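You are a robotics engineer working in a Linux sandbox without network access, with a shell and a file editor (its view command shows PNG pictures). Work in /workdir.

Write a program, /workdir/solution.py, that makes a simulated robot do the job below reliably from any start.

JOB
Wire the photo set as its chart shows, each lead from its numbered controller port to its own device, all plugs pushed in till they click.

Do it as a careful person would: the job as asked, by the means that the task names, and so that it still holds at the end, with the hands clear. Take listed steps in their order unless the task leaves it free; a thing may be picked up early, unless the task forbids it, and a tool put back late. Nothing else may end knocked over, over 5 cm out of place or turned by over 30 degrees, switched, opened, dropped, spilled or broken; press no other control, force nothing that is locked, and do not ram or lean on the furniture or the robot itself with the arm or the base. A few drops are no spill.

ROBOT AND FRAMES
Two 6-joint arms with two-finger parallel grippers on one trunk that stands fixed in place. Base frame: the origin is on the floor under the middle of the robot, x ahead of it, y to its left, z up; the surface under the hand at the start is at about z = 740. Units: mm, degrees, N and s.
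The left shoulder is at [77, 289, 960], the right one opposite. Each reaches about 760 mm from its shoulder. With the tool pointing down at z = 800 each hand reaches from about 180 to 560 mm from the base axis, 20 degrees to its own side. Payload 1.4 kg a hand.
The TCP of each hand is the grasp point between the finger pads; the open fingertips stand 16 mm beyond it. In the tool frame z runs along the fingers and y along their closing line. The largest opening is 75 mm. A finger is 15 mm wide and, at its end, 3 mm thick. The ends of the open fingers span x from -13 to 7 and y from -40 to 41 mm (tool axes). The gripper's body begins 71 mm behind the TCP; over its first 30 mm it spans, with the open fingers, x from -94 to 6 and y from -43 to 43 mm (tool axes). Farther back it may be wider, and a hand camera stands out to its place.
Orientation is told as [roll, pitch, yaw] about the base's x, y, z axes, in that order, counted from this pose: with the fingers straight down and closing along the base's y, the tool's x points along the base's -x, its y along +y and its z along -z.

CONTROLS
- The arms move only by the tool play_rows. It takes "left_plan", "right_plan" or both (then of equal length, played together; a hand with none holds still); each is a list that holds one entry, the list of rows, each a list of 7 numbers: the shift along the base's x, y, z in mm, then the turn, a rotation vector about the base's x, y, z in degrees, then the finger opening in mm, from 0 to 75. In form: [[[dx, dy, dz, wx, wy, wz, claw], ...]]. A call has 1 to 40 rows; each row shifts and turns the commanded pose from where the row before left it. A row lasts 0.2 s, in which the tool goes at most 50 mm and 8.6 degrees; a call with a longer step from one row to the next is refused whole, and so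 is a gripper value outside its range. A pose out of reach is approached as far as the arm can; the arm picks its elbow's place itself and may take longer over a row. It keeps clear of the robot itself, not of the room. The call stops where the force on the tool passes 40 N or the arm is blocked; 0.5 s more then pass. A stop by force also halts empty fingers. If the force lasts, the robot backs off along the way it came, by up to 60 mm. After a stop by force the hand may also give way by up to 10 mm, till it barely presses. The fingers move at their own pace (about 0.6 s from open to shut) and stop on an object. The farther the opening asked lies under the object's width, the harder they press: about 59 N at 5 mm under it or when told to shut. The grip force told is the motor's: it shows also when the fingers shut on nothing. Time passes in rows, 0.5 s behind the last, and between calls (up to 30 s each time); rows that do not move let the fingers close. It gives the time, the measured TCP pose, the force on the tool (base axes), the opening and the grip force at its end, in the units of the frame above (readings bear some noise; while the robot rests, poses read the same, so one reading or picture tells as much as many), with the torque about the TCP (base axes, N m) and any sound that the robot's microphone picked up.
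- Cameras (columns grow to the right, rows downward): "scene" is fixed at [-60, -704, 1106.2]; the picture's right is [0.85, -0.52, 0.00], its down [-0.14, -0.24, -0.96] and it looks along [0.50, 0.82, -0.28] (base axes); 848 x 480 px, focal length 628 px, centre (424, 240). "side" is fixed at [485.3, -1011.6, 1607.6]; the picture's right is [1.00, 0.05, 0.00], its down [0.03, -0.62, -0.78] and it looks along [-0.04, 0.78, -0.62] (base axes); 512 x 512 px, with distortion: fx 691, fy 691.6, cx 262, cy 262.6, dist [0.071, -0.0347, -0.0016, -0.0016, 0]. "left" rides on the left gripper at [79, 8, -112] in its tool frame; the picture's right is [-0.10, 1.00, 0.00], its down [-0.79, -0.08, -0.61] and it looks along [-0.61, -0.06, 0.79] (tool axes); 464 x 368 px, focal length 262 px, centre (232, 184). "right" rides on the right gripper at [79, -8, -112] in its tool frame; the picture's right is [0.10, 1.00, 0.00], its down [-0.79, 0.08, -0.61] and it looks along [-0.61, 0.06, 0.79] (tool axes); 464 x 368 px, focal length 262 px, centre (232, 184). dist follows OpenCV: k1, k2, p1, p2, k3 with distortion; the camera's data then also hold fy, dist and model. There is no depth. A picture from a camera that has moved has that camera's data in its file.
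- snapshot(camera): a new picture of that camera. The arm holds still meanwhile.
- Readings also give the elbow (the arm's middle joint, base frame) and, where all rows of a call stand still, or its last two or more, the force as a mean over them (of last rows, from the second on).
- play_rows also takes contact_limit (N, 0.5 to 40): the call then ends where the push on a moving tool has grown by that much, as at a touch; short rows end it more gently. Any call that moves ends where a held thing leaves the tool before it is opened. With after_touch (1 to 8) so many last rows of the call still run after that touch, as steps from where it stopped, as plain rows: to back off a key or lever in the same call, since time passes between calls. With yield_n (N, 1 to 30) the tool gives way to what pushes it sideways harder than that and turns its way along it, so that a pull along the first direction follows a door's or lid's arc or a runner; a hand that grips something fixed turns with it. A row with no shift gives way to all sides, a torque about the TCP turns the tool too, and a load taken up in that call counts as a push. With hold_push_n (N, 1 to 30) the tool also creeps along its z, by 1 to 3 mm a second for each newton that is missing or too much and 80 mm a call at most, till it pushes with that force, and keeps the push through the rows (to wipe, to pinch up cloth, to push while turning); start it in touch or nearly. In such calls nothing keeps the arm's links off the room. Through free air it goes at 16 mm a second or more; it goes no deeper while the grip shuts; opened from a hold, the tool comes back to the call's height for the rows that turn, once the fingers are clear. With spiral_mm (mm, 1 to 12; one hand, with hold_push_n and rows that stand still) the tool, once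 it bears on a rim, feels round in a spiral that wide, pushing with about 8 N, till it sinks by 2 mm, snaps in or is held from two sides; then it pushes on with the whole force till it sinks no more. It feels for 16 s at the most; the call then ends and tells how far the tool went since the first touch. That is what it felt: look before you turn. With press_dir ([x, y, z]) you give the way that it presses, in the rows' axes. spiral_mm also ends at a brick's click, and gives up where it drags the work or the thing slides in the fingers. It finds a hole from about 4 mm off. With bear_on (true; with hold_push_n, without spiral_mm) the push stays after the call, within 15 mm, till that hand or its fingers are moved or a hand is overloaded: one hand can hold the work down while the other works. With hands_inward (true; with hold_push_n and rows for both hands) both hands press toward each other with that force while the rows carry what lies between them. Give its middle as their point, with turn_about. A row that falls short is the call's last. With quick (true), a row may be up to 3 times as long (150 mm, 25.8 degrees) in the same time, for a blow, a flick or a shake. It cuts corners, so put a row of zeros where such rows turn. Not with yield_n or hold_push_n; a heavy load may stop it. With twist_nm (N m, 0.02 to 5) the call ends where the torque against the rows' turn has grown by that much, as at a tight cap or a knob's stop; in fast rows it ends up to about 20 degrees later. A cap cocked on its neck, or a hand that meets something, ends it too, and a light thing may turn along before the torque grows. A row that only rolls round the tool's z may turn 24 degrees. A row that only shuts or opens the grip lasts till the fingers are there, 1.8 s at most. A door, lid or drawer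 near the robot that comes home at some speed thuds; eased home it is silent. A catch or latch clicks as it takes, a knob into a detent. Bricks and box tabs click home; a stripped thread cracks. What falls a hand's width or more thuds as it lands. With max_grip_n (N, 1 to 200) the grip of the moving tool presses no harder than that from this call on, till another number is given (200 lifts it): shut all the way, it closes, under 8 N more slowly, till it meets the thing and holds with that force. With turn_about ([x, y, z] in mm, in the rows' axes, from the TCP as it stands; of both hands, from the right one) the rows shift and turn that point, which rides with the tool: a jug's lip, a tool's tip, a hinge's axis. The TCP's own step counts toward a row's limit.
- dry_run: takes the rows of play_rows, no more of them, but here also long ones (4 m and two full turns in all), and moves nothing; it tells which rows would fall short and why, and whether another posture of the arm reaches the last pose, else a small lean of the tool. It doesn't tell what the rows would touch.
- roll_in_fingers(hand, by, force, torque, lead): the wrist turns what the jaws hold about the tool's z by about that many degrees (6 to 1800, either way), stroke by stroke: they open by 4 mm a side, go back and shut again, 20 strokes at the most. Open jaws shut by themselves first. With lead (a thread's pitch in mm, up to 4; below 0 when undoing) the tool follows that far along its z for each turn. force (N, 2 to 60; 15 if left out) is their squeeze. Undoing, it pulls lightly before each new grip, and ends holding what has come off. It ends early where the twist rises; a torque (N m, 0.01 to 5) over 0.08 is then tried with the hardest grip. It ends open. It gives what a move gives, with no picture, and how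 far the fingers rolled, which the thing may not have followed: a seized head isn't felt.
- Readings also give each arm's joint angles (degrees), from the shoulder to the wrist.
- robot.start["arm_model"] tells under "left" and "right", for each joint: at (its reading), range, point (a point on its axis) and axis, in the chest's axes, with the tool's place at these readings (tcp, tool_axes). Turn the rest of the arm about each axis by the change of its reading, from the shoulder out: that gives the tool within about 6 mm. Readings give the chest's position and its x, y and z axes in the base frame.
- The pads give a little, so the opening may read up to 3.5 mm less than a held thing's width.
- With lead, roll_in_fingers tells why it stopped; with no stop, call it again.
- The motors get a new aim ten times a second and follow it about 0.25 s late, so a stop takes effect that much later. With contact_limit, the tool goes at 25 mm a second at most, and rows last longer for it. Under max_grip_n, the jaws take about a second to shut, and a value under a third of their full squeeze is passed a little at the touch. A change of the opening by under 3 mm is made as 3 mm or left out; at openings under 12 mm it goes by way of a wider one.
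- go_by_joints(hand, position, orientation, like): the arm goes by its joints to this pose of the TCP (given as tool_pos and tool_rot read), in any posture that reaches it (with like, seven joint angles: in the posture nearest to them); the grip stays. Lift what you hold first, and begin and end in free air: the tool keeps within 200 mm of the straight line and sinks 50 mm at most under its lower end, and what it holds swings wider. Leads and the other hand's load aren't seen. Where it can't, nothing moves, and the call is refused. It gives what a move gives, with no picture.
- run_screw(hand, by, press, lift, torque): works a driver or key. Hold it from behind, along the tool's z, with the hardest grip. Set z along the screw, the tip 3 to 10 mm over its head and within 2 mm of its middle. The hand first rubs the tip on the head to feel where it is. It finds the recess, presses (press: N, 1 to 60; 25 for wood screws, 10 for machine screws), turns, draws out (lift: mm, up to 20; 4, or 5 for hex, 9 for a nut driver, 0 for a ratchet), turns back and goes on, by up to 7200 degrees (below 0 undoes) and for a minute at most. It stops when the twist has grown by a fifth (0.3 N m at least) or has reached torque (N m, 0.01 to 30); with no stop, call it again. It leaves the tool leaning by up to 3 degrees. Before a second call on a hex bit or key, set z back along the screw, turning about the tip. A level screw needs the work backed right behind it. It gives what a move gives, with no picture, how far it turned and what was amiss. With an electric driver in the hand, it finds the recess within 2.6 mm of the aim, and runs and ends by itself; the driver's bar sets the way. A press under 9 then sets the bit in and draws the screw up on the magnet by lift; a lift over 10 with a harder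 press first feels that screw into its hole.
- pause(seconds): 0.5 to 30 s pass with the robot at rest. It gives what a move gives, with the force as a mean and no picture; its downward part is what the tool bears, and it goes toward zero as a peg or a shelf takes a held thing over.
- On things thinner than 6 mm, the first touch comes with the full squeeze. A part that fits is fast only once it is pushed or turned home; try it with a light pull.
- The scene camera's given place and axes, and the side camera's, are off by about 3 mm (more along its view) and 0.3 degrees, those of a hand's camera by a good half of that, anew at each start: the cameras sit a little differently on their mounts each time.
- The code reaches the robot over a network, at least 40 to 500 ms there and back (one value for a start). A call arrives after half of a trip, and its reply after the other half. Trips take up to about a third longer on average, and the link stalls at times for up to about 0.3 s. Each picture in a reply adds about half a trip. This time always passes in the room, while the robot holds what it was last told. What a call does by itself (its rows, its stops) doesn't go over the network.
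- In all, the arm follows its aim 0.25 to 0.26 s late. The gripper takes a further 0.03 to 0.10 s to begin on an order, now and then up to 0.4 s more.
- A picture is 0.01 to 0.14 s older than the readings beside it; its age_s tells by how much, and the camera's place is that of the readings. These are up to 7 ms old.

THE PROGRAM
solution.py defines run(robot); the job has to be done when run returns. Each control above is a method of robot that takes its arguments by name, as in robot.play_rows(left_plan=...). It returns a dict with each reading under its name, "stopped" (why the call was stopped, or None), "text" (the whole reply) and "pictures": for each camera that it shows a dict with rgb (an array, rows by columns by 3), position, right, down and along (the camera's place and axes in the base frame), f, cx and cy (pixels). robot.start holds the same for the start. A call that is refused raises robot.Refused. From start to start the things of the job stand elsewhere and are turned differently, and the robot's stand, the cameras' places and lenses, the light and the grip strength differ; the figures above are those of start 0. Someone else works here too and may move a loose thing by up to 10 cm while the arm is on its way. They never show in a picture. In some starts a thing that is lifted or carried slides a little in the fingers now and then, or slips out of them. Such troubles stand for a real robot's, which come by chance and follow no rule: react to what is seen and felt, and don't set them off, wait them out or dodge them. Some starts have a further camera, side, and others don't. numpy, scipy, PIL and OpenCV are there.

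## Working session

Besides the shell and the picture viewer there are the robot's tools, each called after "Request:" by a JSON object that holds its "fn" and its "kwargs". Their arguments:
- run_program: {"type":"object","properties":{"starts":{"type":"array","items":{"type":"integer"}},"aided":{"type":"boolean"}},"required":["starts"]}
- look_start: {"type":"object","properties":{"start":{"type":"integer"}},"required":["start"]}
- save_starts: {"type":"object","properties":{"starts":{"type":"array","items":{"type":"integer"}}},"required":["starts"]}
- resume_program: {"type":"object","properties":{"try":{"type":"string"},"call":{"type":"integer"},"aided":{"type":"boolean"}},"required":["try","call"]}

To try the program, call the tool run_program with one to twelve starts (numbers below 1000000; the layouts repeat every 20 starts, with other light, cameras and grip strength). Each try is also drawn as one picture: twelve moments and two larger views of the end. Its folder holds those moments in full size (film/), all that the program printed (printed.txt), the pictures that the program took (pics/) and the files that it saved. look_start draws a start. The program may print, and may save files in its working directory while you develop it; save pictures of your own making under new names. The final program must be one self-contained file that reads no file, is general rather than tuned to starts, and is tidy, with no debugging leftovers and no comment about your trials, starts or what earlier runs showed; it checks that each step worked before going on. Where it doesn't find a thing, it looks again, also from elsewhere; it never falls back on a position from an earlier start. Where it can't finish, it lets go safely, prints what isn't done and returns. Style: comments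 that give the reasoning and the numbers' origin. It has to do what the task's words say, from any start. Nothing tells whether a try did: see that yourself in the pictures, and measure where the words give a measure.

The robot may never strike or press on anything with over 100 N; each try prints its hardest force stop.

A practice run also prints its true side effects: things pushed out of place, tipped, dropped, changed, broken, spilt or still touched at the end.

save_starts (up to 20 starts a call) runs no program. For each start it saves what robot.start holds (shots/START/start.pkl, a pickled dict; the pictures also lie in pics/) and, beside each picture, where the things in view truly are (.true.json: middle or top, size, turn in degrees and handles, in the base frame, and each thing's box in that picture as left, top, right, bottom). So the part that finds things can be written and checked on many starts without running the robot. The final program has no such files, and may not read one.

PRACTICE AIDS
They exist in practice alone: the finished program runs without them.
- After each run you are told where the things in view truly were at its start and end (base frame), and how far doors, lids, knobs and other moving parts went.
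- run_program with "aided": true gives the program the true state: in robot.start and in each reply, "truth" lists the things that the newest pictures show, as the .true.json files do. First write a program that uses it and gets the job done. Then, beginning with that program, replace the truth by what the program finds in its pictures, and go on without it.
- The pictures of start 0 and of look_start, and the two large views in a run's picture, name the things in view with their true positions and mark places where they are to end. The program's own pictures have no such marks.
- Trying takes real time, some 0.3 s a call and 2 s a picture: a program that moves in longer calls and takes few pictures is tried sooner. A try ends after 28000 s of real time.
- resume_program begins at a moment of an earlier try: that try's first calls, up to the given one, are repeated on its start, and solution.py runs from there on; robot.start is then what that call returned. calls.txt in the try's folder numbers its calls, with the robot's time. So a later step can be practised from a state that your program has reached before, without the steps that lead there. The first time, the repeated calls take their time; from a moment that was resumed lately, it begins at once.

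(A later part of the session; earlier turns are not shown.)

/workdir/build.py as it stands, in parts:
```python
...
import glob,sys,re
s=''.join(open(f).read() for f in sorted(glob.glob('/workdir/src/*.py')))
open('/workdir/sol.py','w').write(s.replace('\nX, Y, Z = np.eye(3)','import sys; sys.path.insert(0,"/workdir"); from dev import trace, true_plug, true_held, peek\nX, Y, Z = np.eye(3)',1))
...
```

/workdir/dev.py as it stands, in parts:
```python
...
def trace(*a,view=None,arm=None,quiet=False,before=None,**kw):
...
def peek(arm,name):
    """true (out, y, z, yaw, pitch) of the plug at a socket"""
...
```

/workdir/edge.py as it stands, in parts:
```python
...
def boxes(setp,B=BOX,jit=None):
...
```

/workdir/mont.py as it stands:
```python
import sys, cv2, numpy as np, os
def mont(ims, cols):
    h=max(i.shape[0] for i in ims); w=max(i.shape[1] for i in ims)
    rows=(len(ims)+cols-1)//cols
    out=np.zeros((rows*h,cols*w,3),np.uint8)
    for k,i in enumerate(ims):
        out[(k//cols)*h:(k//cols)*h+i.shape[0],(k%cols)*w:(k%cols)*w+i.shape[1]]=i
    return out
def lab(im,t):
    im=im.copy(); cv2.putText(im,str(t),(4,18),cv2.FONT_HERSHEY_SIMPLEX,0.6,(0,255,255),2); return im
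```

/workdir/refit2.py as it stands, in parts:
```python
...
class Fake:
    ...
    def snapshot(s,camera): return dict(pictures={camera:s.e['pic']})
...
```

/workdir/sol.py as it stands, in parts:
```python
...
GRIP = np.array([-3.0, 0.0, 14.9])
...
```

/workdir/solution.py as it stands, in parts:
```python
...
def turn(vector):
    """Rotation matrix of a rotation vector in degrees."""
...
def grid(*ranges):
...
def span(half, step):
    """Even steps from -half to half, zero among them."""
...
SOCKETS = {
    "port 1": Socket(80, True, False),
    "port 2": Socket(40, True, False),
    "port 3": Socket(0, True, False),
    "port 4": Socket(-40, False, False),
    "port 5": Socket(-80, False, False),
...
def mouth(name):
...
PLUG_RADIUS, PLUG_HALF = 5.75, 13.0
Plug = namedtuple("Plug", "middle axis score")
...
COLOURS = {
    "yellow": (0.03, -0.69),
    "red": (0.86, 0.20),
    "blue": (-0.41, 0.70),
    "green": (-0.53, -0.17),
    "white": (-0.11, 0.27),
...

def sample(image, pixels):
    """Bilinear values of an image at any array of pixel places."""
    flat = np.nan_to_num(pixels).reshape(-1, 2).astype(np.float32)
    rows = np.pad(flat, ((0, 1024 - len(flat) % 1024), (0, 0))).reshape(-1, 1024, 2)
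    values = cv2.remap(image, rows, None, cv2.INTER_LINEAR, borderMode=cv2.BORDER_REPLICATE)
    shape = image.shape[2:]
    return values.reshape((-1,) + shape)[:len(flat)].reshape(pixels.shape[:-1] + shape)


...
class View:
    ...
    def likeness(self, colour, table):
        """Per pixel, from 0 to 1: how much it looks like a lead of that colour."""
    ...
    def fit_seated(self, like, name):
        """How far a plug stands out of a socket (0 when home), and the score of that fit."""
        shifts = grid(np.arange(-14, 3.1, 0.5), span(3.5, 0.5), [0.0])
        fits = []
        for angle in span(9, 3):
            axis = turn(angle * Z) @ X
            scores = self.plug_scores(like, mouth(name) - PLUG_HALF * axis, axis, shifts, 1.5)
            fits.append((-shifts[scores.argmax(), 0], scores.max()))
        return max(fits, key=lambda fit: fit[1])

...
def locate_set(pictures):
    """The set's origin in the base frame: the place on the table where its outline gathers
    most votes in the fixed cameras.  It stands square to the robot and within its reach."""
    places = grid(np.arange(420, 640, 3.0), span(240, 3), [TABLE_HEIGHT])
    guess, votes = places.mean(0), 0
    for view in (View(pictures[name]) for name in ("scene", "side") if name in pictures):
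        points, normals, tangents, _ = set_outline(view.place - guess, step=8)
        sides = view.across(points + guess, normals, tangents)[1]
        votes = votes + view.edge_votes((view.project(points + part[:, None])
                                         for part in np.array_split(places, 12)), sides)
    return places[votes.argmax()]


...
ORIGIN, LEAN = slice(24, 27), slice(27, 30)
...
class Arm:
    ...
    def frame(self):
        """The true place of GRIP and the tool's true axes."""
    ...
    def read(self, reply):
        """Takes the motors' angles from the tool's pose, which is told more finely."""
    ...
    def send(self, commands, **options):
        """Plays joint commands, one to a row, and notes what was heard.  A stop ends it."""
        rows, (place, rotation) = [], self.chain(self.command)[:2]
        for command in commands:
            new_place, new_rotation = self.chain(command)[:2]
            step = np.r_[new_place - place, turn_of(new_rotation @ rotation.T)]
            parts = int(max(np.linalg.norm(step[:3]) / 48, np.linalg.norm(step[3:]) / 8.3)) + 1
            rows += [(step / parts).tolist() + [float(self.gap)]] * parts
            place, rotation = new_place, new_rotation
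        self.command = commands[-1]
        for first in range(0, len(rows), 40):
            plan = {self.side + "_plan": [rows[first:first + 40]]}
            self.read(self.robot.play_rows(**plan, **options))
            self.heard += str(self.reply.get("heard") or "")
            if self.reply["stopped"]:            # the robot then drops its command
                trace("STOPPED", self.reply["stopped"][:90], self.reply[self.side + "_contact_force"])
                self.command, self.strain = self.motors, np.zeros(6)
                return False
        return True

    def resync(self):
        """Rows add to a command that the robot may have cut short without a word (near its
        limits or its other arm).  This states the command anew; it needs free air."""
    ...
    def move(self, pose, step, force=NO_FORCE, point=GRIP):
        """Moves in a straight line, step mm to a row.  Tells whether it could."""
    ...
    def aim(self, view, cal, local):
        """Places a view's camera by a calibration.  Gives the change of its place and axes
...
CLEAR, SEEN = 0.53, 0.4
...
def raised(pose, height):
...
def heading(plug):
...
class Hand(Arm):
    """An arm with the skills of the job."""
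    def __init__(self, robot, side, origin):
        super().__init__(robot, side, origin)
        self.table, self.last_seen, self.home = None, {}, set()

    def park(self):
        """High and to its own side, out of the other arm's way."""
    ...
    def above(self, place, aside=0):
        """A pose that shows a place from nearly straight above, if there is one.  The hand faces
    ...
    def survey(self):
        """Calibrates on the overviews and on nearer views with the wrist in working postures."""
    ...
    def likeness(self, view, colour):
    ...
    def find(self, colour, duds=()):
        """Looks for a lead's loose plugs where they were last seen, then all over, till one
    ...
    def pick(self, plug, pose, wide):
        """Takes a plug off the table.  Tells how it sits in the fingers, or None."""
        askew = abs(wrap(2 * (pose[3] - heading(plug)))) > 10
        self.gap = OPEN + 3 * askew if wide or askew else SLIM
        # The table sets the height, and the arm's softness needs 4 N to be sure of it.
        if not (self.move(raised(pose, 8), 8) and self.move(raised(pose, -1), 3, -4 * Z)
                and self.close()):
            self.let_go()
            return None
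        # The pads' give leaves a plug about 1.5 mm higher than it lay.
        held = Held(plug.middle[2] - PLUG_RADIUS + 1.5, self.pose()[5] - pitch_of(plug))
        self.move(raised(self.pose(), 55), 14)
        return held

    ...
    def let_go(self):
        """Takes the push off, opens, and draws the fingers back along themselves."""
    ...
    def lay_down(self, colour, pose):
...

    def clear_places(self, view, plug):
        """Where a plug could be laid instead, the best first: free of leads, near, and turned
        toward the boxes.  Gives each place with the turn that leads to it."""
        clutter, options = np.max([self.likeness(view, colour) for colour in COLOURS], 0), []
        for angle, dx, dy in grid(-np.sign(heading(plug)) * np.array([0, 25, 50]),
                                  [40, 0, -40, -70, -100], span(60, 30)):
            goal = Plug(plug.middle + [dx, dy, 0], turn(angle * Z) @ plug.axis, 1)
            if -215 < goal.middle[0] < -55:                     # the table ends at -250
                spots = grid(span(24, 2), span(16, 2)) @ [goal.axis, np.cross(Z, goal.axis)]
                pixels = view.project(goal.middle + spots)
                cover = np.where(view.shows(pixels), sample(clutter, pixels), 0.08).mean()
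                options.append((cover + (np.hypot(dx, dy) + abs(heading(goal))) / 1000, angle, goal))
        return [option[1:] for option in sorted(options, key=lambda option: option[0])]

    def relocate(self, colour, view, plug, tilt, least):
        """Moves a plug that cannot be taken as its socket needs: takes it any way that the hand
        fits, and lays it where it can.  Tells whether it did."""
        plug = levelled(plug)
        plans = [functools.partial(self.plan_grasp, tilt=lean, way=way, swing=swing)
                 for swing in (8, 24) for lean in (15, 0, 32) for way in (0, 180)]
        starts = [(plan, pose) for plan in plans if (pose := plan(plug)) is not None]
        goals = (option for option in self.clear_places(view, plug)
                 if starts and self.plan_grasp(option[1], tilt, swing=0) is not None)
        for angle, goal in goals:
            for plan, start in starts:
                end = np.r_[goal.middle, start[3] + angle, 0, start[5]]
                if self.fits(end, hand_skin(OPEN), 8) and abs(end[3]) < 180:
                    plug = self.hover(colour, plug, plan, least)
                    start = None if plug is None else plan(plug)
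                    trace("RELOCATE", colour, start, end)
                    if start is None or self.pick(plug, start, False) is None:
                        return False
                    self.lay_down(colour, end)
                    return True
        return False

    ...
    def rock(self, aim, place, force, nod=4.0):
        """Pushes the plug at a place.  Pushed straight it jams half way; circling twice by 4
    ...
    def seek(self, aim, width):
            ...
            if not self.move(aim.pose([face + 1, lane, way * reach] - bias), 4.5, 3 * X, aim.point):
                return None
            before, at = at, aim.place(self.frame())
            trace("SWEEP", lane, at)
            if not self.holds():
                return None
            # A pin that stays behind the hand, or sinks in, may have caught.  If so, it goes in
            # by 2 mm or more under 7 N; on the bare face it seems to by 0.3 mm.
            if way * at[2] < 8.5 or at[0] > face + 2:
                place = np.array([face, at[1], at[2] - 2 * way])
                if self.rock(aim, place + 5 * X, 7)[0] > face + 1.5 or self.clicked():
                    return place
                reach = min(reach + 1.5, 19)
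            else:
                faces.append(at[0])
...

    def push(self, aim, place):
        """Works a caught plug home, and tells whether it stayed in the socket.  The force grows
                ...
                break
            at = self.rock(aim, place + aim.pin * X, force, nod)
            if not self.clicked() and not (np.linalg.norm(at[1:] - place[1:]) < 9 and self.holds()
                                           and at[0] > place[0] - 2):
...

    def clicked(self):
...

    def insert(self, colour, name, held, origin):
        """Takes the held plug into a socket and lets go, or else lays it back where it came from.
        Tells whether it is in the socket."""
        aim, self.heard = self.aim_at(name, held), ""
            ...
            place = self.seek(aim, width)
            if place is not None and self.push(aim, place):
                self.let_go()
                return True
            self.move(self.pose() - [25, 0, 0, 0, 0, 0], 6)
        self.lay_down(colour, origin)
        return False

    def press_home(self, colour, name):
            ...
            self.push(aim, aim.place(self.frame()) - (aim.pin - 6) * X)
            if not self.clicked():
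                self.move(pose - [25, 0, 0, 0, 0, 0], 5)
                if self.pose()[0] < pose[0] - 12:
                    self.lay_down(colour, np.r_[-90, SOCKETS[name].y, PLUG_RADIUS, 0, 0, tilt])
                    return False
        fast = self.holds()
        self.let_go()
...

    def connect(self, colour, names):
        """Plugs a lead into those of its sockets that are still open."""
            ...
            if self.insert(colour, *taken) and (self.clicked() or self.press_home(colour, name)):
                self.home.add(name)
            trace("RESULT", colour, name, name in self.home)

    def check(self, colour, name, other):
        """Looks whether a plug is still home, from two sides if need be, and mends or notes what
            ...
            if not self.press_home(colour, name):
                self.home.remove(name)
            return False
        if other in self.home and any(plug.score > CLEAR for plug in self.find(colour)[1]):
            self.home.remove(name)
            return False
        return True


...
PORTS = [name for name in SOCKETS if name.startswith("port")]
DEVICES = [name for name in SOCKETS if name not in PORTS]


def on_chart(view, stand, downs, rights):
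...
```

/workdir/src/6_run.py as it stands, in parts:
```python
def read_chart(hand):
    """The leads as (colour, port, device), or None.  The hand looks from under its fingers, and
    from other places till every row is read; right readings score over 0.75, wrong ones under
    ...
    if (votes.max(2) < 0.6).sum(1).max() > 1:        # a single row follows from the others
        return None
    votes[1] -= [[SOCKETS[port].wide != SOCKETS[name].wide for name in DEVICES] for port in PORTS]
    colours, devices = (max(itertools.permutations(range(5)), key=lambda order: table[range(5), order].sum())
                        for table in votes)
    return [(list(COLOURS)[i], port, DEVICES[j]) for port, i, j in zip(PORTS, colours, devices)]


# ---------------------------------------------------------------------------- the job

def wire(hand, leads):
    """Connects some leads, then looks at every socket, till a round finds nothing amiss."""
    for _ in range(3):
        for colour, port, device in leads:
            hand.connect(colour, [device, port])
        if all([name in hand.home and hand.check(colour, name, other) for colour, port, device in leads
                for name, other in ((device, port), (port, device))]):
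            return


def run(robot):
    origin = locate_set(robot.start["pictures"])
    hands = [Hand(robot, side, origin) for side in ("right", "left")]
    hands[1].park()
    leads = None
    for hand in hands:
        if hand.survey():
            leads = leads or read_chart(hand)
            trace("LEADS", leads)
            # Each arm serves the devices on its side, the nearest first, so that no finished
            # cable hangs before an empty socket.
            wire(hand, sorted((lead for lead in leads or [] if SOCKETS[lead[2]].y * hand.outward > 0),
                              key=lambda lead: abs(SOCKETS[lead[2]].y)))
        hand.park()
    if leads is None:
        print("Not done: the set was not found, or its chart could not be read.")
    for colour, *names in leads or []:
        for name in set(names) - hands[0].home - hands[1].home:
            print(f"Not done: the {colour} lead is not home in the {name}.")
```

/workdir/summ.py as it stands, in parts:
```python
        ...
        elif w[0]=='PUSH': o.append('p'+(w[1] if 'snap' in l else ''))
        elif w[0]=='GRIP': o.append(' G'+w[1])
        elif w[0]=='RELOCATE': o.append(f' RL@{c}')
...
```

```bash
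cd /workdir && cat > ps.py <<'EOF'
"""per insertion: grip z, true held, catch, pushes"""
import sys,re,numpy as np
np.set_printoptions(precision=0,suppress=True,linewidth=200)
A=lambda l:[np.array([float(x) for x in m.replace(',',' ').split()]) for m in re.findall(r'\[([-\d. ,e]+)\]',l)]
for f in sys.argv[1:]:
    print(f[5:-8]); g=h=sw=None; P=[]
    for l in open(f):
        w=l.split(); 
        if ' GRIP' in l: g=(w[2],A(l)[0][2])
        if '  held' in l: h=A(l)[-1] if A(l) else None
        if ' TOUCH' in l: t=A(l)[0]
        if ' SWEEP' in l: prev=sw; sw=A(l)[0]; P=[]; way='dn' if prev is None or t is not None or prev[2]>0 else 'up'; t=None
        if ' PUSH' in l: a=A(l); P.append((w[2],a[0],a[-1] if len(a)>3 else np.zeros(5)))
        if ' RESULT' in l and P:
            hh='' if h is None else 'h%+.0f a%+.0f'%(-h[2]*np.cos(np.radians(h[5]))-h[0]*np.sin(np.radians(h[5]))*1, h[2]*np.sin(np.radians(h[5]))-h[0]*np.cos(np.radians(h[5])))
            print(f' {w[2][0]}-{w[3][0]}{w[-2][-1]} g{g[0]} z{g[1]:.0f} {hh} {way}{sw[2]:+.0f} |',' '.join(f'{p[1][2]:+.0f}/{p[2][4]:.0f}' for p in P),f'y{P[0][1][1]:+.0f}{P[-1][1][1]:+.0f} @{P[-1][0]}',w[-1][0])
EOF
python ps.py runs/015*/out.txt
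```

```text
015_start0
 w-tr g10.5 z4 h-1 a-0 dn-0 | +0/-1 -2/-1 -1/-1 -1/-1 y+1+0 @20 T
 w-p5 g10.3 z5 h-1 a-1 dn-1 | -0/0 -2/0 -2/0 -1/0 y-1-2 @20 T
 g-ca g11.1 z7 h-3 a-4 dn+1 | +2/-1 -0/0 y+3+2 @12 T
 g-p4 g10.7 z6 h-2 a+1 dn+0 | +2/0 +0/-1 y+0-1 @12 T
 b-mt g11.1 z6 h-1 a-3 up+3 | +0/0 -0/-1 -0/0 y-2-1 @16 T
 b-p3 g11.1 z6 h-2 a-2 up+3 | +1/2 -0/1 +1/-1 +1/-1 y-1-2 @20 T
 y-te g10.5 z7 h-3 a+2 up+7 | +7/-3 +6/-3 +6/-2 y+2+4 @16 T
 y-p1 g11.1 z7 h-2 a+2 up+6 | +5/0 +4/0 +4/1 y+3+5 @16 T
 r-bt g10.4 z8 h-3 a-0 dn+2 | +4/2 +4/1 y-3-1 @12 T
 r-p2 g11.1 z6 h-3 a+1 up+3 | +4/2 +4/2 +4/2 +4/2 y+3+6 @20 T
015_start1
 w-p5 g10.6 z7 h-3 a+4 dn-2 | +1/3 +1/1 +1/1 +1/0 y-1-2 @20 T
 w-tr g10.6 z9 h-4 a+0 dn+1 | +2/0 +1/-1 +1/0 +2/0 y+0-0 @20 T
 g-ca g11.0 z7 h-2 a+3 dn-0 | +1/0 +0/-1 +0/0 y+2+2 @16 T
 g-p4 g11.0 z5 h-1 a+2 dn-0 | +2/1 +1/0 +1/0 +1/0 y-0-2 @20 T
 b-p3 g11.0 z6 h-1 a+0 dn-0 | +2/0 +1/0 +1/1 y-1-3 @16 T
 b-mt g11.0 z6 h-1 a+3 dn-0 | +1/0 +1/0 +1/0 y-0+0 @16 T
 y-te g11.0 z8 h-1 a+2 dn+1 | +2/0 +2/0 y+1+2 @12 T
 y-p1 g11.0 z9 h-3 a+8 up+7 | +6/-2 +4/-2 y+2+3 @12 T
 r-bt g11.0 z9 h-2 a+0 dn+1 | +3/0 y-4-4 @7 T
 r-p2 g11.0 z8 h-2 a+1 dn+3 | +5/-3 +4/-3 y+1+2 @12 T
015_start13
 w-tr g10.2 z8 h-2 a-1 dn-0 | +4/1 +2/0 +3/0 +3/-1 y-1-3 @20 T
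 w-p5 g11.1 z6 h-0 a-3 up+5 | +2/0 +1/1 +2/0 y-1-3 @16 T
 g-ca g10.2 z9 h-2 a-0 dn+0 | +3/1 +3/0 +3/0 y+3+1 @16 T
 g-p4 g10.5 z7 h-1 a+6 dn-4 | +0/2 +0/0 y-1-3 @12 T
 b-mt g10.5 z6 h+0 a+2 up+4 | +4/-6 +2/-5 +1/-2 +1/0 y-1-0 @20 T
 b-p3 g10.5 z7 h-1 a+6 up+4 | +2/2 +1/2 +1/2 +2/-1 y-1-3 @20 T
 y-p1 g10.2 z10 h-5 a+0 dn-0 | +1/9 +0/9 +0/9 +1/9 +5/0 y+1+2 @23 T
 y-te g10.5 z9 h-4 a+5 up+7 | +5/1 +4/0 +5/-2 y-4-2 @16 T
 r-bt g10.2 z28 h-2 a+4 dn-4 | -4/13 -6/16 -7/18 -8/19 -8/21 -8/23 -9/25 -7/27 -3/22 -4/26 -5/29 -6/33 -6/34 -6/35 -7/35 y+2+2 @30 F
 r-bt g10.2 z8 h-1 a+2 dn-3 | -2/4 -3/4 -2/4 y+1-0 @16 T
 r-p2 g0.0 z28 h-3 a+6 dn-7 | -7/19 -10/23 -10/25 -10/27 -9/28 -9/31 -10/32 -8/33 y+0+2 @30 F
 r-p2 g10.5 z8 h-1 a-6 dn-5 | -3/9 -3/8 -4/9 -3/9 -2/6 -1/1 y+0+2 @26 T
015_start3
 w-tr g10.2 z10 h-6 a+1 dn-5 | -3/17 -4/14 -0/8 +4/-1 y-1-1 @20 T
 w-p5 g10.2 z7 h-3 a+4 dn-4 | -3/10 +0/2 +2/0 y-1-2 @16 T
 g-ca g10.7 z6 h-2 a+1 dn+0 | +2/1 +2/-1 +2/0 y+3+2 @16 T
 g-p4 g10.9 z6 h-1 a+3 dn-0 | +2/2 +1/0 +1/1 +1/0 +2/-1 y+0-2 @23 T
 b-mt g10.9 z6 h-0 a+2 dn-0 | +1/0 +1/-1 y-2-1 @12 T
 b-p3 g10.9 z6 h-0 a+1 up+5 | +3/0 +2/1 y-0-2 @12 T
 y-te g10.9 z6 h-1 a+4 dn-1 | +0/3 -1/2 -1/2 -1/2 +1/0 y-3-3 @23 T
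 y-p1 g10.9 z6 h-1 a+5 up+5 | +3/-1 +2/-1 y-0+1 @12 T
 r-bt g10.9 z7 h-2 a+3 dn-0 | +1/1 +0/1 +0/1 y-0-1 @16 T
 r-p2 g10.7 z6 h-1 a+4 dn-1 | +1/3 +0/2 +1/2 +1/1 y+1+2 @20 T
```

```bash
cd /workdir && cat > pk.py <<'EOF'
import sys,re,numpy as np
A=lambda l:[np.array([float(x) for x in m.replace(',',' ').split()]) for m in re.findall(r'\[([-\d. ,e]+)\]',l)]
for f in sys.argv[1:]:
    L=open(f).readlines(); o=[]
    for i,l in enumerate(L):
        if ' GRIP' in l and A(l)[0][2]<20:
            a,b=A(L[i-2]),A(L[i-1]); g=A(l)[0]
            o.append(f"{l.split()[2]}:{a[0][2]+a[1][2]:.0f},{b[0][2]+b[1][2]:.1f},{g[2]:.1f}r{g[4]:.0f}")
    print(f[5:-8],' '.join(o))
EOF
python pk.py runs/015*/out.txt; grep -B6 "GRIP 10.2 5.* \[-1[0-9][0-9]\|GRIP 10.2" runs/015_start13/out.txt | tr -s ' ' | cut -c1-170 | tail -32 | head -16
```

```text
015_start0 10.5:10,4.3,4.3r0 10.3:13,5.2,5.3r0 11.1:16,7.0,6.8r-0 10.7:11,6.9,6.4r0 11.1:12,6.3,6.1r0 11.1:14,6.3,6.2r0 10.5:14,7.4,6.6r4 11.1:13,6.7,6.6r0 10.4:13,8.8,8.5r-1 11.1:13,6.6,6.5r0
015_start1 10.6:14,9.4,7.3r-14 10.6:14,10.7,8.6r14 11.0:16,7.0,6.8r0 11.0:16,5.1,5.0r0 0.0:15,13.4,11.5r-4 8.4:16,15.3,13.6r-1 11.0:12,5.9,5.6r0 11.0:13,5.4,5.7r-0 11.0:15,8.0,7.8r0 11.0:12,8.6,8.7r-0 11.0:16,8.7,8.7r-0 11.0:13,7.9,7.7r-0
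015_start13 10.2:13,7.2,5.2r-14 10.2:13,10.2,8.0r-14 11.1:14,6.1,6.0r0 10.2:14,10.5,9.1r-10 10.5:16,6.7,7.1r-0 10.5:12,6.3,6.3r-0 10.5:13,6.6,6.8r-0 10.2:14,11.8,9.6r15 10.5:11,9.0,9.4r-0 10.5:14,8.1,8.1r0 10.2:13,7.7,8.1r0 10.5:12,7.9,7.9r-0 10.5:14,8.0,8.1r0
015_start3 10.3:13,7.3,5.3r-14 10.2:14,12.0,10.5r-16 10.5:12,3.5,3.4r-0 10.9:14,3.5,3.5r-0 10.5:14,3.6,3.4r-0 10.2:14,8.6,7.3r9 10.7:18,6.1,6.1r0 10.9:15,6.0,6.1r0 10.9:15,5.5,5.5r0 10.9:16,5.8,5.7r0 10.9:14,6.2,6.1r0 10.9:14,6.3,6.1r0 10.9:13,6.8,6.6r-0 10.7:13,6.1,6.4r-1
--
210/112 found green [([-70.0, 71.0], 99, 0.96, array([-69.7, 71. , 6. , 99. , 0. ])), ([-29.0, 77.0], 99, 0.95, array([-28.7, 77. , 6. , 98. , 0. ]))]
213/113 travel right [-28.5 77.1 40.8 74.8 -10. 42. ] 0 13.32 miss [-1.2 -1.9 -3.7 -0.1 0.5 -0.6] 
213/114 #32 look 72 88 rings 1 shift [ 0.4 -0.1 0.2 -0.1 0. 0.1]
213/114 close green [-28.3 77.7 5.8] 99.33 0.0 0.78 [-28.7 77. 6. 98. 0. ]
215/115 move [-28.3 77.7 13.8 75.3 -10. 42. ] miss [-0. -1.1 0. 0. -0.1 -0.2] 
217/116 move [-28.3 77.7 4.8 75.3 -10. 42. ] miss [ 0.4 -0.9 5.7 0.2 -0.1 -0. ] 
220/118 GRIP 10.2 53.0 [-27.1 79.4 9.1 75.5 -10.1 42.5]
--
518/274 found yellow [([-34.0, 254.0], -108, 0.77, array([ -34., 255., 6., -107., 0.])), ([-74.0, 267.0], -108, 0.75, array([ -75., 267., 6., -107., 0.]))]
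522/275 travel left [-74.1 266.6 40.8 -84.2 15. 35. ] 1 11.0 miss [-4. -3.8 -0.6 0.6 -1.5 0.3] 
522/276 #77 look 68 92 rings 0 shift [ 0.5 1. -1. 0.4 -0.2 0.1]
522/276 close yellow [-74.6 265.4 5.8] -107.0 0.0 0.89 [ -75. 267. 6. -107. 0.]
524/277 move [-74.6 265.4 13.8 -83. 15. 35. ] miss [-1.1 1.4 0.4 0.3 -0.5 -0.2] 
526/278 move [-74.6 265.4 4.8 -83. 15. 35. ] miss [0.1 0.6 7. 0.2 0. 0.1] 
529/280 GRIP 10.2 53.2 [-75.9 264.4 9.6 -83.3 15.1 35.4]
```

```bash
cd /workdir && awk -F'[/ ]' '$2>=20 && $2<=112' runs/015_start3/out.txt | grep  "found\|close\|RELOC\|GRIP" | tr -s ' ' | sed 's/array//g' | cut -c1-190; echo;  awk -F'[/ ]' '$2>=160 && $2<=190' runs/015_start1/out.txt | grep  "found\|close\|RELOC\|GRIP" | tr -s ' ' | sed 's/array//g' | cut -c1-190; cat pv.py crop.py
```

```text
42/25 found white [([-45.0, -266.0], 129, 0.89, ([ -43.7, -267.6, 6. , 129. , 0. ])), ([-78.0, -293.0], 129, 0.88, ([ -76.7, -293.6, 6. , 129. , 0. ]))]
46/27 close white [ -76.5 -293. 5.8] 128.83 0.0 0.74 [ -76.7 -293.6 6. 129. 0. ]
46/27 RELOCATE white [ -76.5 -293. 5.8 120.8 -15. 15. ] [-147.6 -293.1 5.8 70.8 0. 15. ]
52/31 GRIP 10.3 50.8 [ -82.9 -294.3 5.3 120.6 -13.8 15.5]
63/39 found white [([-159.0, -298.0], 118, 0.86, ([-158.1, -298.8, 6. , 118. , 0. ])), ([-46.0, -267.0], 94, 0.8, ([ -45.9, -268. , 6. , 93. , 0. ]))]
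66/41 close white [ -45.7 -266.1 5.8] 92.33 0.0 0.73 [ -45.9 -268. 6. 93. 0. ]
72/45 GRIP 10.2 53.3 [ -42.8 -265.1 10.5 68.3 -15.5 35.9]
112/67 found white [([-209.0, -254.0], 171, 0.87, ([-207. , -254.3, 6. , 172. , 0. ]))]
117/69 close white [-205.8 -254.4 5.8] 171.17 0.0 0.86 [-207. -254.3 6. 172. 0. ]
117/69 RELOCATE white [-205.8 -254.4 5.8 -8.8 0. 15. ] [-169. -224.1 5.8 -58.8 0. 15. ]
122/73 GRIP 10.5 49.3 [-210.5 -254.5 3.4 -9. -0.3 14.2]
137/81 found white [([-180.0, -229.0], 156, 0.84, ([-179.2, -228.8, 6. , 155. , -1. ]))]
143/83 close white [-177.8 -228.9 5.8] 155.67 0.0 0.84 [-179.2 -228.8 6. 155. -1. ]
143/83 RELOCATE white [-177.8 -228.9 5.8 -24.3 0. 15. ] [-180.1 -288.8 5.8 -73.8 0. 15. ]
148/87 GRIP 10.9 50.8 [-179.8 -229.4 3.5 -23.9 -0.2 14.7]
164/95 found white [([-190.0, -288.0], 147, 0.84, ([-189.3, -289.1, 7. , 146. , -3. ])), ([-284.0, -249.0], -48, 0.42, ([-189.3, -289.1, 7. , 146. , -3. ]))]
170/97 close white [-187.2 -290.2 5.8] 146.33 0.0 0.8 [-189.3 -289.1 7. 146. -3. ]
170/97 RELOCATE white [-187.2 -290.2 5.8 -33.7 0. 15. ] [-190.4 -348.3 5.8 -83.2 0. 15. ]
177/101 GRIP 10.5 51.7 [-190.2 -289.9 3.4 -33.1 -0.3 14.6]
193/109 found white [([-197.0, -346.0], 130, 0.85, ([-196.7, -346.5, 6. , 130. , 0. ])), ([-287.0, -390.0], -2, 0.42, ([-196.7, -346.5, 6. , 130. , 0. ]))]
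196/111 close white [-197.1 -344.6 5.8] 130.17 0.0 0.66 [-196.7 -346.5 6. 130. 0. ]

295/163 found blue [([-209.0, -66.0], 78, 0.65, ([-208., -67., 6., 76., 0.])), ([-226.0, -74.0], 83, 0.62, ([-225., -74., 6., 82., 0.]))]
298/165 close blue [-208.5 -68. 5.8] 76.5 0.0 0.67 [-208. -67. 6. 76. 0.]
304/168 GRIP 0.0 0.2 [-187.5 -62.1 11.5 75.7 -4. 37.7]
310/173 found blue [([-213.0, -61.0], 94, 0.58, ([-213., -62., 6., 92., 0.])), ([-226.0, -69.0], 93, 0.57, ([-225., -69., 6., 91., 0.]))]
313/175 close blue [-213.4 -61.3 5.8] 93.83 0.0 0.56 [-213. -62. 6. 92. 0.]
319/178 GRIP 8.4 19.6 [-205.7 -58.3 13.6 92.7 -0.9 36.6]
325/183 found blue [([-225.0, -67.0], 93, 0.83, ([-225., -68., 6., 91., 0.])), ([-208.0, -60.0], 91, 0.82, ([-208., -61., 6., 90., 0.]))]
328/185 close blue [-225.4 -67.3 5.8] 92.67 0.0 0.84 [-225. -68. 6. 91. 0.]
333/189 GRIP 11.0 52.0 [-225.1 -67.3 5.6 92.7 0.2 35.1]
"""pv.py run k k k ... : montage of logged pictures"""
import sys,pickle,glob,cv2,numpy as np
from mont import mont
L=pickle.load(open(glob.glob(f'/workdir/runs/{sys.argv[1]}/log.pkl')[0],'rb'))['log']; ims=[]
for k in sys.argv[2:]:
    im=np.ascontiguousarray(L[int(k)]['pic']['rgb']).copy(); im=cv2.resize(im,(464,368)) if im.shape[0]!=368 else im; cv2.putText(im,k,(4,14),0,.5,(255,0,255),1); ims.append(im)
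cv2.imwrite('/workdir/view/a.png',mont(ims,min(3,len(ims)))[...,::-1])
"""crop.py run:k ... : zoomed crops of the held plug"""
import sys,pickle,glob,cv2,numpy as np
from mont import mont
C={};ims=[]
for a in sys.argv[1:]:
    r,k=a.split(':')
    if r not in C: C[r]=pickle.load(open(f'/workdir/runs/{r}/log.pkl','rb'))['log']
    e=C[r][int(k)]; im=np.ascontiguousarray(e['pic']['rgb'])[110:250,172:292].copy(); im=cv2.resize(im,None,fx=3,fy=3,interpolation=cv2.INTER_CUBIC); cv2.putText(im,a[4:],(4,14),0,.5,(255,0,255),1); ims.append(im)
cv2.imwrite('/workdir/view/a.png',mont(ims,min(4,len(ims)))[...,::-1])
```

```bash
cd /workdir && cat > ed.py <<'EOF'
def sub(f,old,new):
    p=f'/workdir/src/'+{1:'1_geometry',2:'2_vision',3:'3_arm',4:'4_hand',5:'5_chart',6:'6_run'}[f]+'.py'; s=open(p).read()
    assert s.count(old)==1,(s.count(old),old); open(p,'w').write(s.replace(old,new))
EOF
python - <<'EOF'
from ed import sub
sub(3,"""            self.read(self.robot.play_rows(**plan, **options))
            self.heard""","""            try:
                self.read(self.robot.play_rows(**plan, **options))
            except self.robot.Refused:
                trace("REFUSED rows")
                self.command, self.in_doubt = self.motors, True
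                return False
            self.heard""")
sub(4,"""        self.table, self.last_seen, self.home = None, {}, set()
""","""        self.calibrated, self.table, self.last_seen = False, None, {}
        self.home = {}                           # the sockets that are done, and their colours
""")
sub(4,"""                return True
        return False

    # ---- finding""","""                self.calibrated = True
                return

    # ---- finding""")
sub(4,"""        # The table sets the height, and the arm's softness needs 4 N to be sure of it.
        if not (self.move(raised(pose, 8), 8) and self.move(raised(pose, -1), 3, -4 * Z)""","""        # The table sets the height; 6 N keep the fingertips on it against the arm's friction.
        if not (self.move(raised(pose, 8), 8) and self.move(raised(pose, -1), 3, -6 * Z)""")
sub(4,'''    def clear_places(self, view, plug):
        """Where a plug could be laid instead, the best first: free of leads, near, and turned
        toward the boxes.  Gives each place with the turn that leads to it."""
        clutter, options = np.max([self.likeness(view, colour) for colour in COLOURS], 0), []
        for angle, dx, dy in grid(-np.sign(heading(plug)) * np.array([0, 25, 50]),
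                                  [40, 0, -40, -70, -100], span(60, 30)):
            goal = Plug(plug.middle + [dx, dy, 0], turn(angle * Z) @ plug.axis, 1)
            if -215 < goal.middle[0] < -55:                     # the table ends at -250
''','''    def clear_places(self, colour, view, plug):
        """Where a plug could be laid instead, the best first: free of leads, near, and turned well
        toward the boxes, since its cable turns it part of the way back.  Gives each place with
        the turn that leads to it."""
        clutter, options = np.max([self.likeness(view, name) for name in COLOURS], 0), []
        anchors = [mouth(name) for name in self.home if self.home[name] == colour]
        for angle, dx, dy in grid(-np.sign(heading(plug)) * np.array([0, 25, 50, 80]),
                                  [40, 0, -40, -70, -100], span(60, 30)):
            goal = Plug(plug.middle + [dx, dy, 0], turn(angle * Z) @ plug.axis, 1)
            # The shortest lead has slack within 220 mm of its socket; the table ends at -250.
            slack = all(np.linalg.norm(goal.middle - anchor) <= max(220, np.linalg.norm(plug.middle - anchor))
                        for anchor in anchors)
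            if slack and -215 < goal.middle[0] < -55:
''')
sub(4,"self.clear_places(view, plug)","self.clear_places(colour, view, plug)")
sub(4,'''            if way * at[2] < 8.5 or at[0] > face + 2:
                place = np.array([face, at[1], at[2] - 2 * way])
                if self.rock(aim, place + 5 * X, 7)[0] > face + 1.5 or self.clicked():
                    return place
''','''            if way * at[2] < 8.5 or at[0] > face + 2:
                place = np.array([face, at[1], at[2] - 2 * way])
                if self.rock(aim, place + 5 * X, 7)[0] > face + 1.5 or self.clicked():
                    return place
''')
sub(4,'''    def push(self, aim, place):''','''    def straighten(self, aim, place):
        """A plug that is held by the very fingertips can swivel in them when its pin catches.  The
        hand then stands off the socket's height (which it meets between -2 and 7 mm), and a push
        would buckle the plug further.  This swivels it back, and gives the place to push at."""
        start = aim.place(self.frame())
        if not -2.5 < start[2] < 8:
            way = np.sign(2 - start[2])
            for shift in (12, 16, 20, 24):
                goal = start + way * shift * turn(aim.roll * X) @ Z
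                self.move(aim.pose(goal), 3, 3 * X, aim.point)
                at = aim.place(self.frame())
                trace("STRAIGHTEN", at, peek(self, aim.name))
                if way * (at[2] - 2.5) > -2:
                    break
            place = np.r_[place[0], at[1:]]
        return place

    def push(self, aim, place):''')
sub(4,'''                break
            at = self.rock(aim, place + aim.pin * X, force, nod)''','''                break
            place = self.straighten(aim, place)
            at = self.rock(aim, place + aim.pin * X, force, nod)''')
sub(4,'''    def insert(self, colour, name, held, origin):
        """Takes the held plug into a socket and lets go, or else lays it back where it came from.
        Tells whether it is in the socket."""''','''    def comes_out(self):
        """Draws back by 25 mm, which is a pull of 5 N.  Tells whether the plug came along."""
        start = self.pose()
        self.move(start - [25, 0, 0, 0, 0, 0], 6)
        return self.pose()[0] < start[0] - 13

    def insert(self, colour, name, held, origin):
        """Takes the held plug into a socket and lets go, or else lays it back where it came from.
        Tells whether it is fast in the socket."""''')
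sub(4,'''            if place is not None and self.push(aim, place):
                self.let_go()
                return True
            self.move(self.pose() - [25, 0, 0, 0, 0, 0], 6)
''','''            stayed = place is not None and self.push(aim, place)
            if self.clicked() or (not self.comes_out() and stayed):
                self.let_go()
                return True
            if stayed:                           # it was in the socket, so the hold is at fault
                break
''')
sub(4,'''            if not self.clicked():
                self.move(pose - [25, 0, 0, 0, 0, 0], 5)
                if self.pose()[0] < pose[0] - 12:
                    self.lay_down(colour, np.r_[-90, SOCKETS[name].y, PLUG_RADIUS, 0, 0, tilt])
                    return False
''','''            if not self.clicked() and self.comes_out():
                self.lay_down(colour, np.r_[-90, SOCKETS[name].y, PLUG_RADIUS, 0, 0, tilt])
                return False
''')
sub(4,"self.home.add(name)","self.home[name] = colour")
sub(4,'''    def check(self, colour, name, other):''','''    def check(self, name):''')
sub(4,'''        fits = []
        for pose in self.above(mouth(name))''','''        colour, fits = self.home[name], []
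        for pose in self.above(mouth(name))''')
sub(4,'''                self.home.remove(name)
            return False
        if other in self.home and any(plug.score > CLEAR for plug in self.find(colour)[1]):
            self.home.remove(name)
            return False''','''                del self.home[name]
            return False
        loose = sum(plug.score > CLEAR for plug in self.find(colour)[1])
        if loose + list(self.home.values()).count(colour) > 2:
            del self.home[name]
            return False''')
open('src/6_run.py','w').write('''# ---------------------------------------------------------------------------- the job

def serve(hand, leads):
    """One round of an arm: it checks the plugs that it has put in, and connects what is open.
    Tells whether it found everything done."""
    # Each arm serves the devices on its side, the nearest first, so that no finished cable
    # hangs before an empty socket.
    own = sorted((lead for lead in leads if SOCKETS[lead.device].y * hand.outward > 0),
                 key=lambda lead: abs(SOCKETS[lead.device].y))
    sound = [hand.check(name) for name in sorted(hand.home, key=lambda name: SOCKETS[name].y)]
    for lead in own:
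        hand.connect(lead.colour, [lead.device, lead.port])
    return sum(sound) == 2 * len(own)


def run(robot):
    pictures, leads = robot.start["pictures"], []
    origin = locate_set(pictures)
    hands = [Hand(robot, side, origin) for side in ("right", "left")]
    hands[1].park()
    # One round wires the set and the next one checks it; the others are for mending.
    for _ in range(5):
        done = []
        for hand in hands:
            if not (hand.calibrated or hand.survey()):
                hand.cal[ORIGIN] = locate_set({name: robot.snapshot(camera=name)["pictures"][name]
                                               for name in FIXED_CAMERAS if name in pictures})
            elif leads := leads or read_chart(hand):
                done.append(serve(hand, leads))
            hand.park()
        if done == [True, True]:
            print("All five leads are home at both ends.")
            return
    if not leads:
        print("Not done: the set was not found, or its chart could not be read.")
    for lead in leads:
        for name in (lead.port, lead.device):
            if not any(name in hand.home for hand in hands):
                print(f"Not done: the {lead.colour} lead is not home in the {name}.")
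''')
sub(4,"""                self.calibrated = True
                return
""","""                self.calibrated = True
                break
        return self.calibrated
""")
sub(2,'''for name in ("scene", "side") if name in pictures''','''for name in FIXED_CAMERAS if name in pictures''')
sub(2,'''def sample(image, pixels):''','''FIXED_CAMERAS = ("scene", "side")                # the second is not always there


def sample(image, pixels):''')
sub(5,'''DEVICES = [name for name in SOCKETS if name not in PORTS]
''','''DEVICES = [name for name in SOCKETS if name not in PORTS]
Lead = namedtuple("Lead", "colour port device")
''')
sub(5,'''    """The leads as (colour, port, device), or None.''','''    """The leads, or an empty list.''')
sub(5,'''        return None
    votes[1]''','''        return []
    votes[1]''')
sub(5,"return [(list(COLOURS)[i], port, DEVICES[j])","return [Lead(list(COLOURS)[i], port, DEVICES[j])")
EOF
python build.py final && python -c "import solution" && grep -c trace solution.py; python - <<'EOF'
import re
s=open('/workdir/summ.py').read()
s=s.replace("        elif w[0]=='GRIP'","        elif w[0]=='STRAIGHTEN': o.append('^')\n        elif w[0]=='GRIP'")
open('/workdir/summ.py','w').write(s)
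EOF
```

```text
0Traceback (most recent call last):
  File "<stdin>", line 179, in <module>
  File "/workdir/ed.py", line 3, in sub
    assert s.count(old)==1,(s.count(old),old); open(p,'w').write(s.replace(old,new))
           ^^^^^^^^^^^^^^^
AssertionError: (0, '    """The leads as (colour, port, device), or None.')
```

```bash
cd /workdir && python - <<'EOF'
from ed import sub
s=open('old/src_015/6_run.py').read(); rc=s[:s.index('# ---------------------------------------------------------------------------- the job')]
print(repr(rc[:60]),repr(open('src/5_chart.py').read()[-40:]))
open('src/5_chart.py','a').write(rc)
sub(5,'''    """The leads as (colour, port, device), or None.''','''    """The leads, or an empty list.''')
sub(5,'''        return None
    votes[1]''','''        return []
    votes[1]''')
sub(5,"return [(list(COLOURS)[i], port, DEVICES[j])","return [Lead(list(COLOURS)[i], port, DEVICES[j])")
EOF
python build.py final && python -c "import solution" && grep -c "trace\|peek\|true_" solution.py; python -m pyflakes solution.py 2>&1 | head
```

```text
'def read_chart(hand):\n    """The leads as (colour, port, dev' 'for name in DEVICES]\n    return votes\n\n\n'
0
python3.13: No module named pyflakes
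```

Request:
{"fn": "run_program", "kwargs": {"starts": [4,10]}}

```text
start 4: the program ran to its end; ended at 643 s after 313 calls; force stops 0; side effects: none; picture: runs/016_start4/film.png
truly, at the start (base frame, mm): yellow lead middle [448.0, 386.0, 743.0]; yellow plug middle [415.0, 296.0, 746.0], turned 172.0 degrees; yellow plug middle [456.0, 290.0, 746.0], turned 172.0 degrees; red lead middle [310.0, 301.0, 742.0]; red plug middle [283.0, 157.0, 746.0], turned 178.0 degrees; red plug middle [325.0, 156.0, 746.0], turned 178.0 degrees; blue lead middle [234.0, -224.0, 741.0]; blue plug middle [286.0, -88.0, 746.0], turned -29.0 degrees; blue plug middle [322.0, -108.0, 746.0], turned -29.0 degrees; green lead middle [393.0, -105.0, 742.0]; green plug middle [363.0, -39.0, 746.0], turned 25.0 degrees; green plug middle [401.0, -21.0, 746.0], turned 25.0 degrees; white lead middle [386.0, -273.0, 743.0]; white plug middle [384.0, -175.0, 746.0], turned -11.0 degrees; white plug middle [425.0, -183.0, 746.0], turned -11.0 degrees
truly, at the end (base frame, mm): yellow lead middle [387.0, 159.0, 757.0]; yellow plug middle [477.0, 100.0, 770.0], turned -90.0 degrees; yellow plug middle [477.0, 220.0, 770.0], turned -89.0 degrees; red lead middle [358.0, 213.0, 751.0]; red plug middle [477.0, 60.0, 770.0], turned -90.0 degrees; red plug middle [477.0, 365.0, 770.0], turned -89.0 degrees; blue lead middle [369.0, -156.0, 751.0]; blue plug middle [477.0, 20.0, 769.0], turned -89.0 degrees; blue plug middle [477.0, -335.0, 770.0], turned -90.0 degrees; green lead middle [420.0, -98.0, 763.0]; green plug middle [479.0, -20.0, 770.0], turned -90.0 degrees; green plug middle [478.0, -235.0, 770.0], turned -90.0 degrees; white lead middle [413.0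, -80.0, 760.0]; white plug middle [479.0, -60.0, 770.0], turned -89.0 degrees; white plug middle [479.0, -140.0, 770.0], turned -90.0 degrees; chalk pack middle [385.0, -555.0, 749.0], turned 7.0 degrees
All five leads are home at both ends.

start 10: the program ran to its end; ended at 731 s after 320 calls; force stops 0; side effects: none; picture: runs/016_start10/film.png
truly, at the start (base frame, mm): yellow lead middle [502.0, 314.0, 742.0]; yellow plug middle [451.0, 234.0, 746.0], turned 158.0 degrees; yellow plug middle [489.0, 218.0, 746.0], turned 158.0 degrees; red lead middle [387.0, 139.0, 742.0]; red plug middle [331.0, 14.0, 746.0], turned 148.0 degrees; red plug middle [367.0, -8.0, 746.0], turned 148.0 degrees; blue lead middle [280.0, -256.0, 741.0]; blue plug middle [307.0, -113.0, 746.0], turned -19.0 degrees; blue plug middle [347.0, -127.0, 746.0], turned -19.0 degrees; green lead middle [485.0, -9.0, 742.0]; green plug middle [456.0, 116.0, 746.0], turned 4.0 degrees; green plug middle [497.0, 119.0, 746.0], turned 4.0 degrees; white lead middle [438.0, -325.0, 743.0]; white plug middle [452.0, -228.0, 746.0], turned -21.0 degrees; white plug middle [492.0, -243.0, 746.0], turned -21.0 degrees
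truly, at the end (base frame, mm): yellow lead middle [437.0, 112.0, 757.0]; yellow plug middle [526.0, 50.0, 770.0], turned -91.0 degrees; yellow plug middle [527.0, 170.0, 770.0], turned -89.0 degrees; red lead middle [408.0, 158.0, 750.0]; red plug middle [527.0, 10.0, 770.0], turned -90.0 degrees; red plug middle [527.0, 315.0, 770.0], turned -90.0 degrees; blue lead middle [419.0, -206.0, 753.0]; blue plug middle [527.0, -30.0, 770.0], turned -90.0 degrees; blue plug middle [527.0, -385.0, 770.0], turned -90.0 degrees; green lead middle [446.0, -183.0, 762.0]; green plug middle [529.0, -70.0, 770.0], turned 92.0 degrees; green plug middle [529.0, -285.0, 770.0], turned -90.0 degrees; white lead middle [446.0, -149.0, 762.0]; white plug middle [529.0, -110.0, 770.0], turned -89.0 degrees; white plug middle [528.0, -190.0, 770.0], turned -91.0 degrees; chalk pack middle [435.0, -605.0, 749.0], turned 7.0 degrees
truly, parts that move: teal club box left lid wing turns from 90 (shut) to 0 (open) degrees: 0 at the start, 0 to 0 on the way, 0 at the end; teal club box lid turns from 90 (shut) to 0 (open) degrees: 0 at the start, 0 to 0 on the way, 0 at the end
All five leads are home at both ends.
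```

```bash
cd /workdir && cp -r src old/src_016 && python build.py "dev.PEEK=True"
```

```text
(no output)
```

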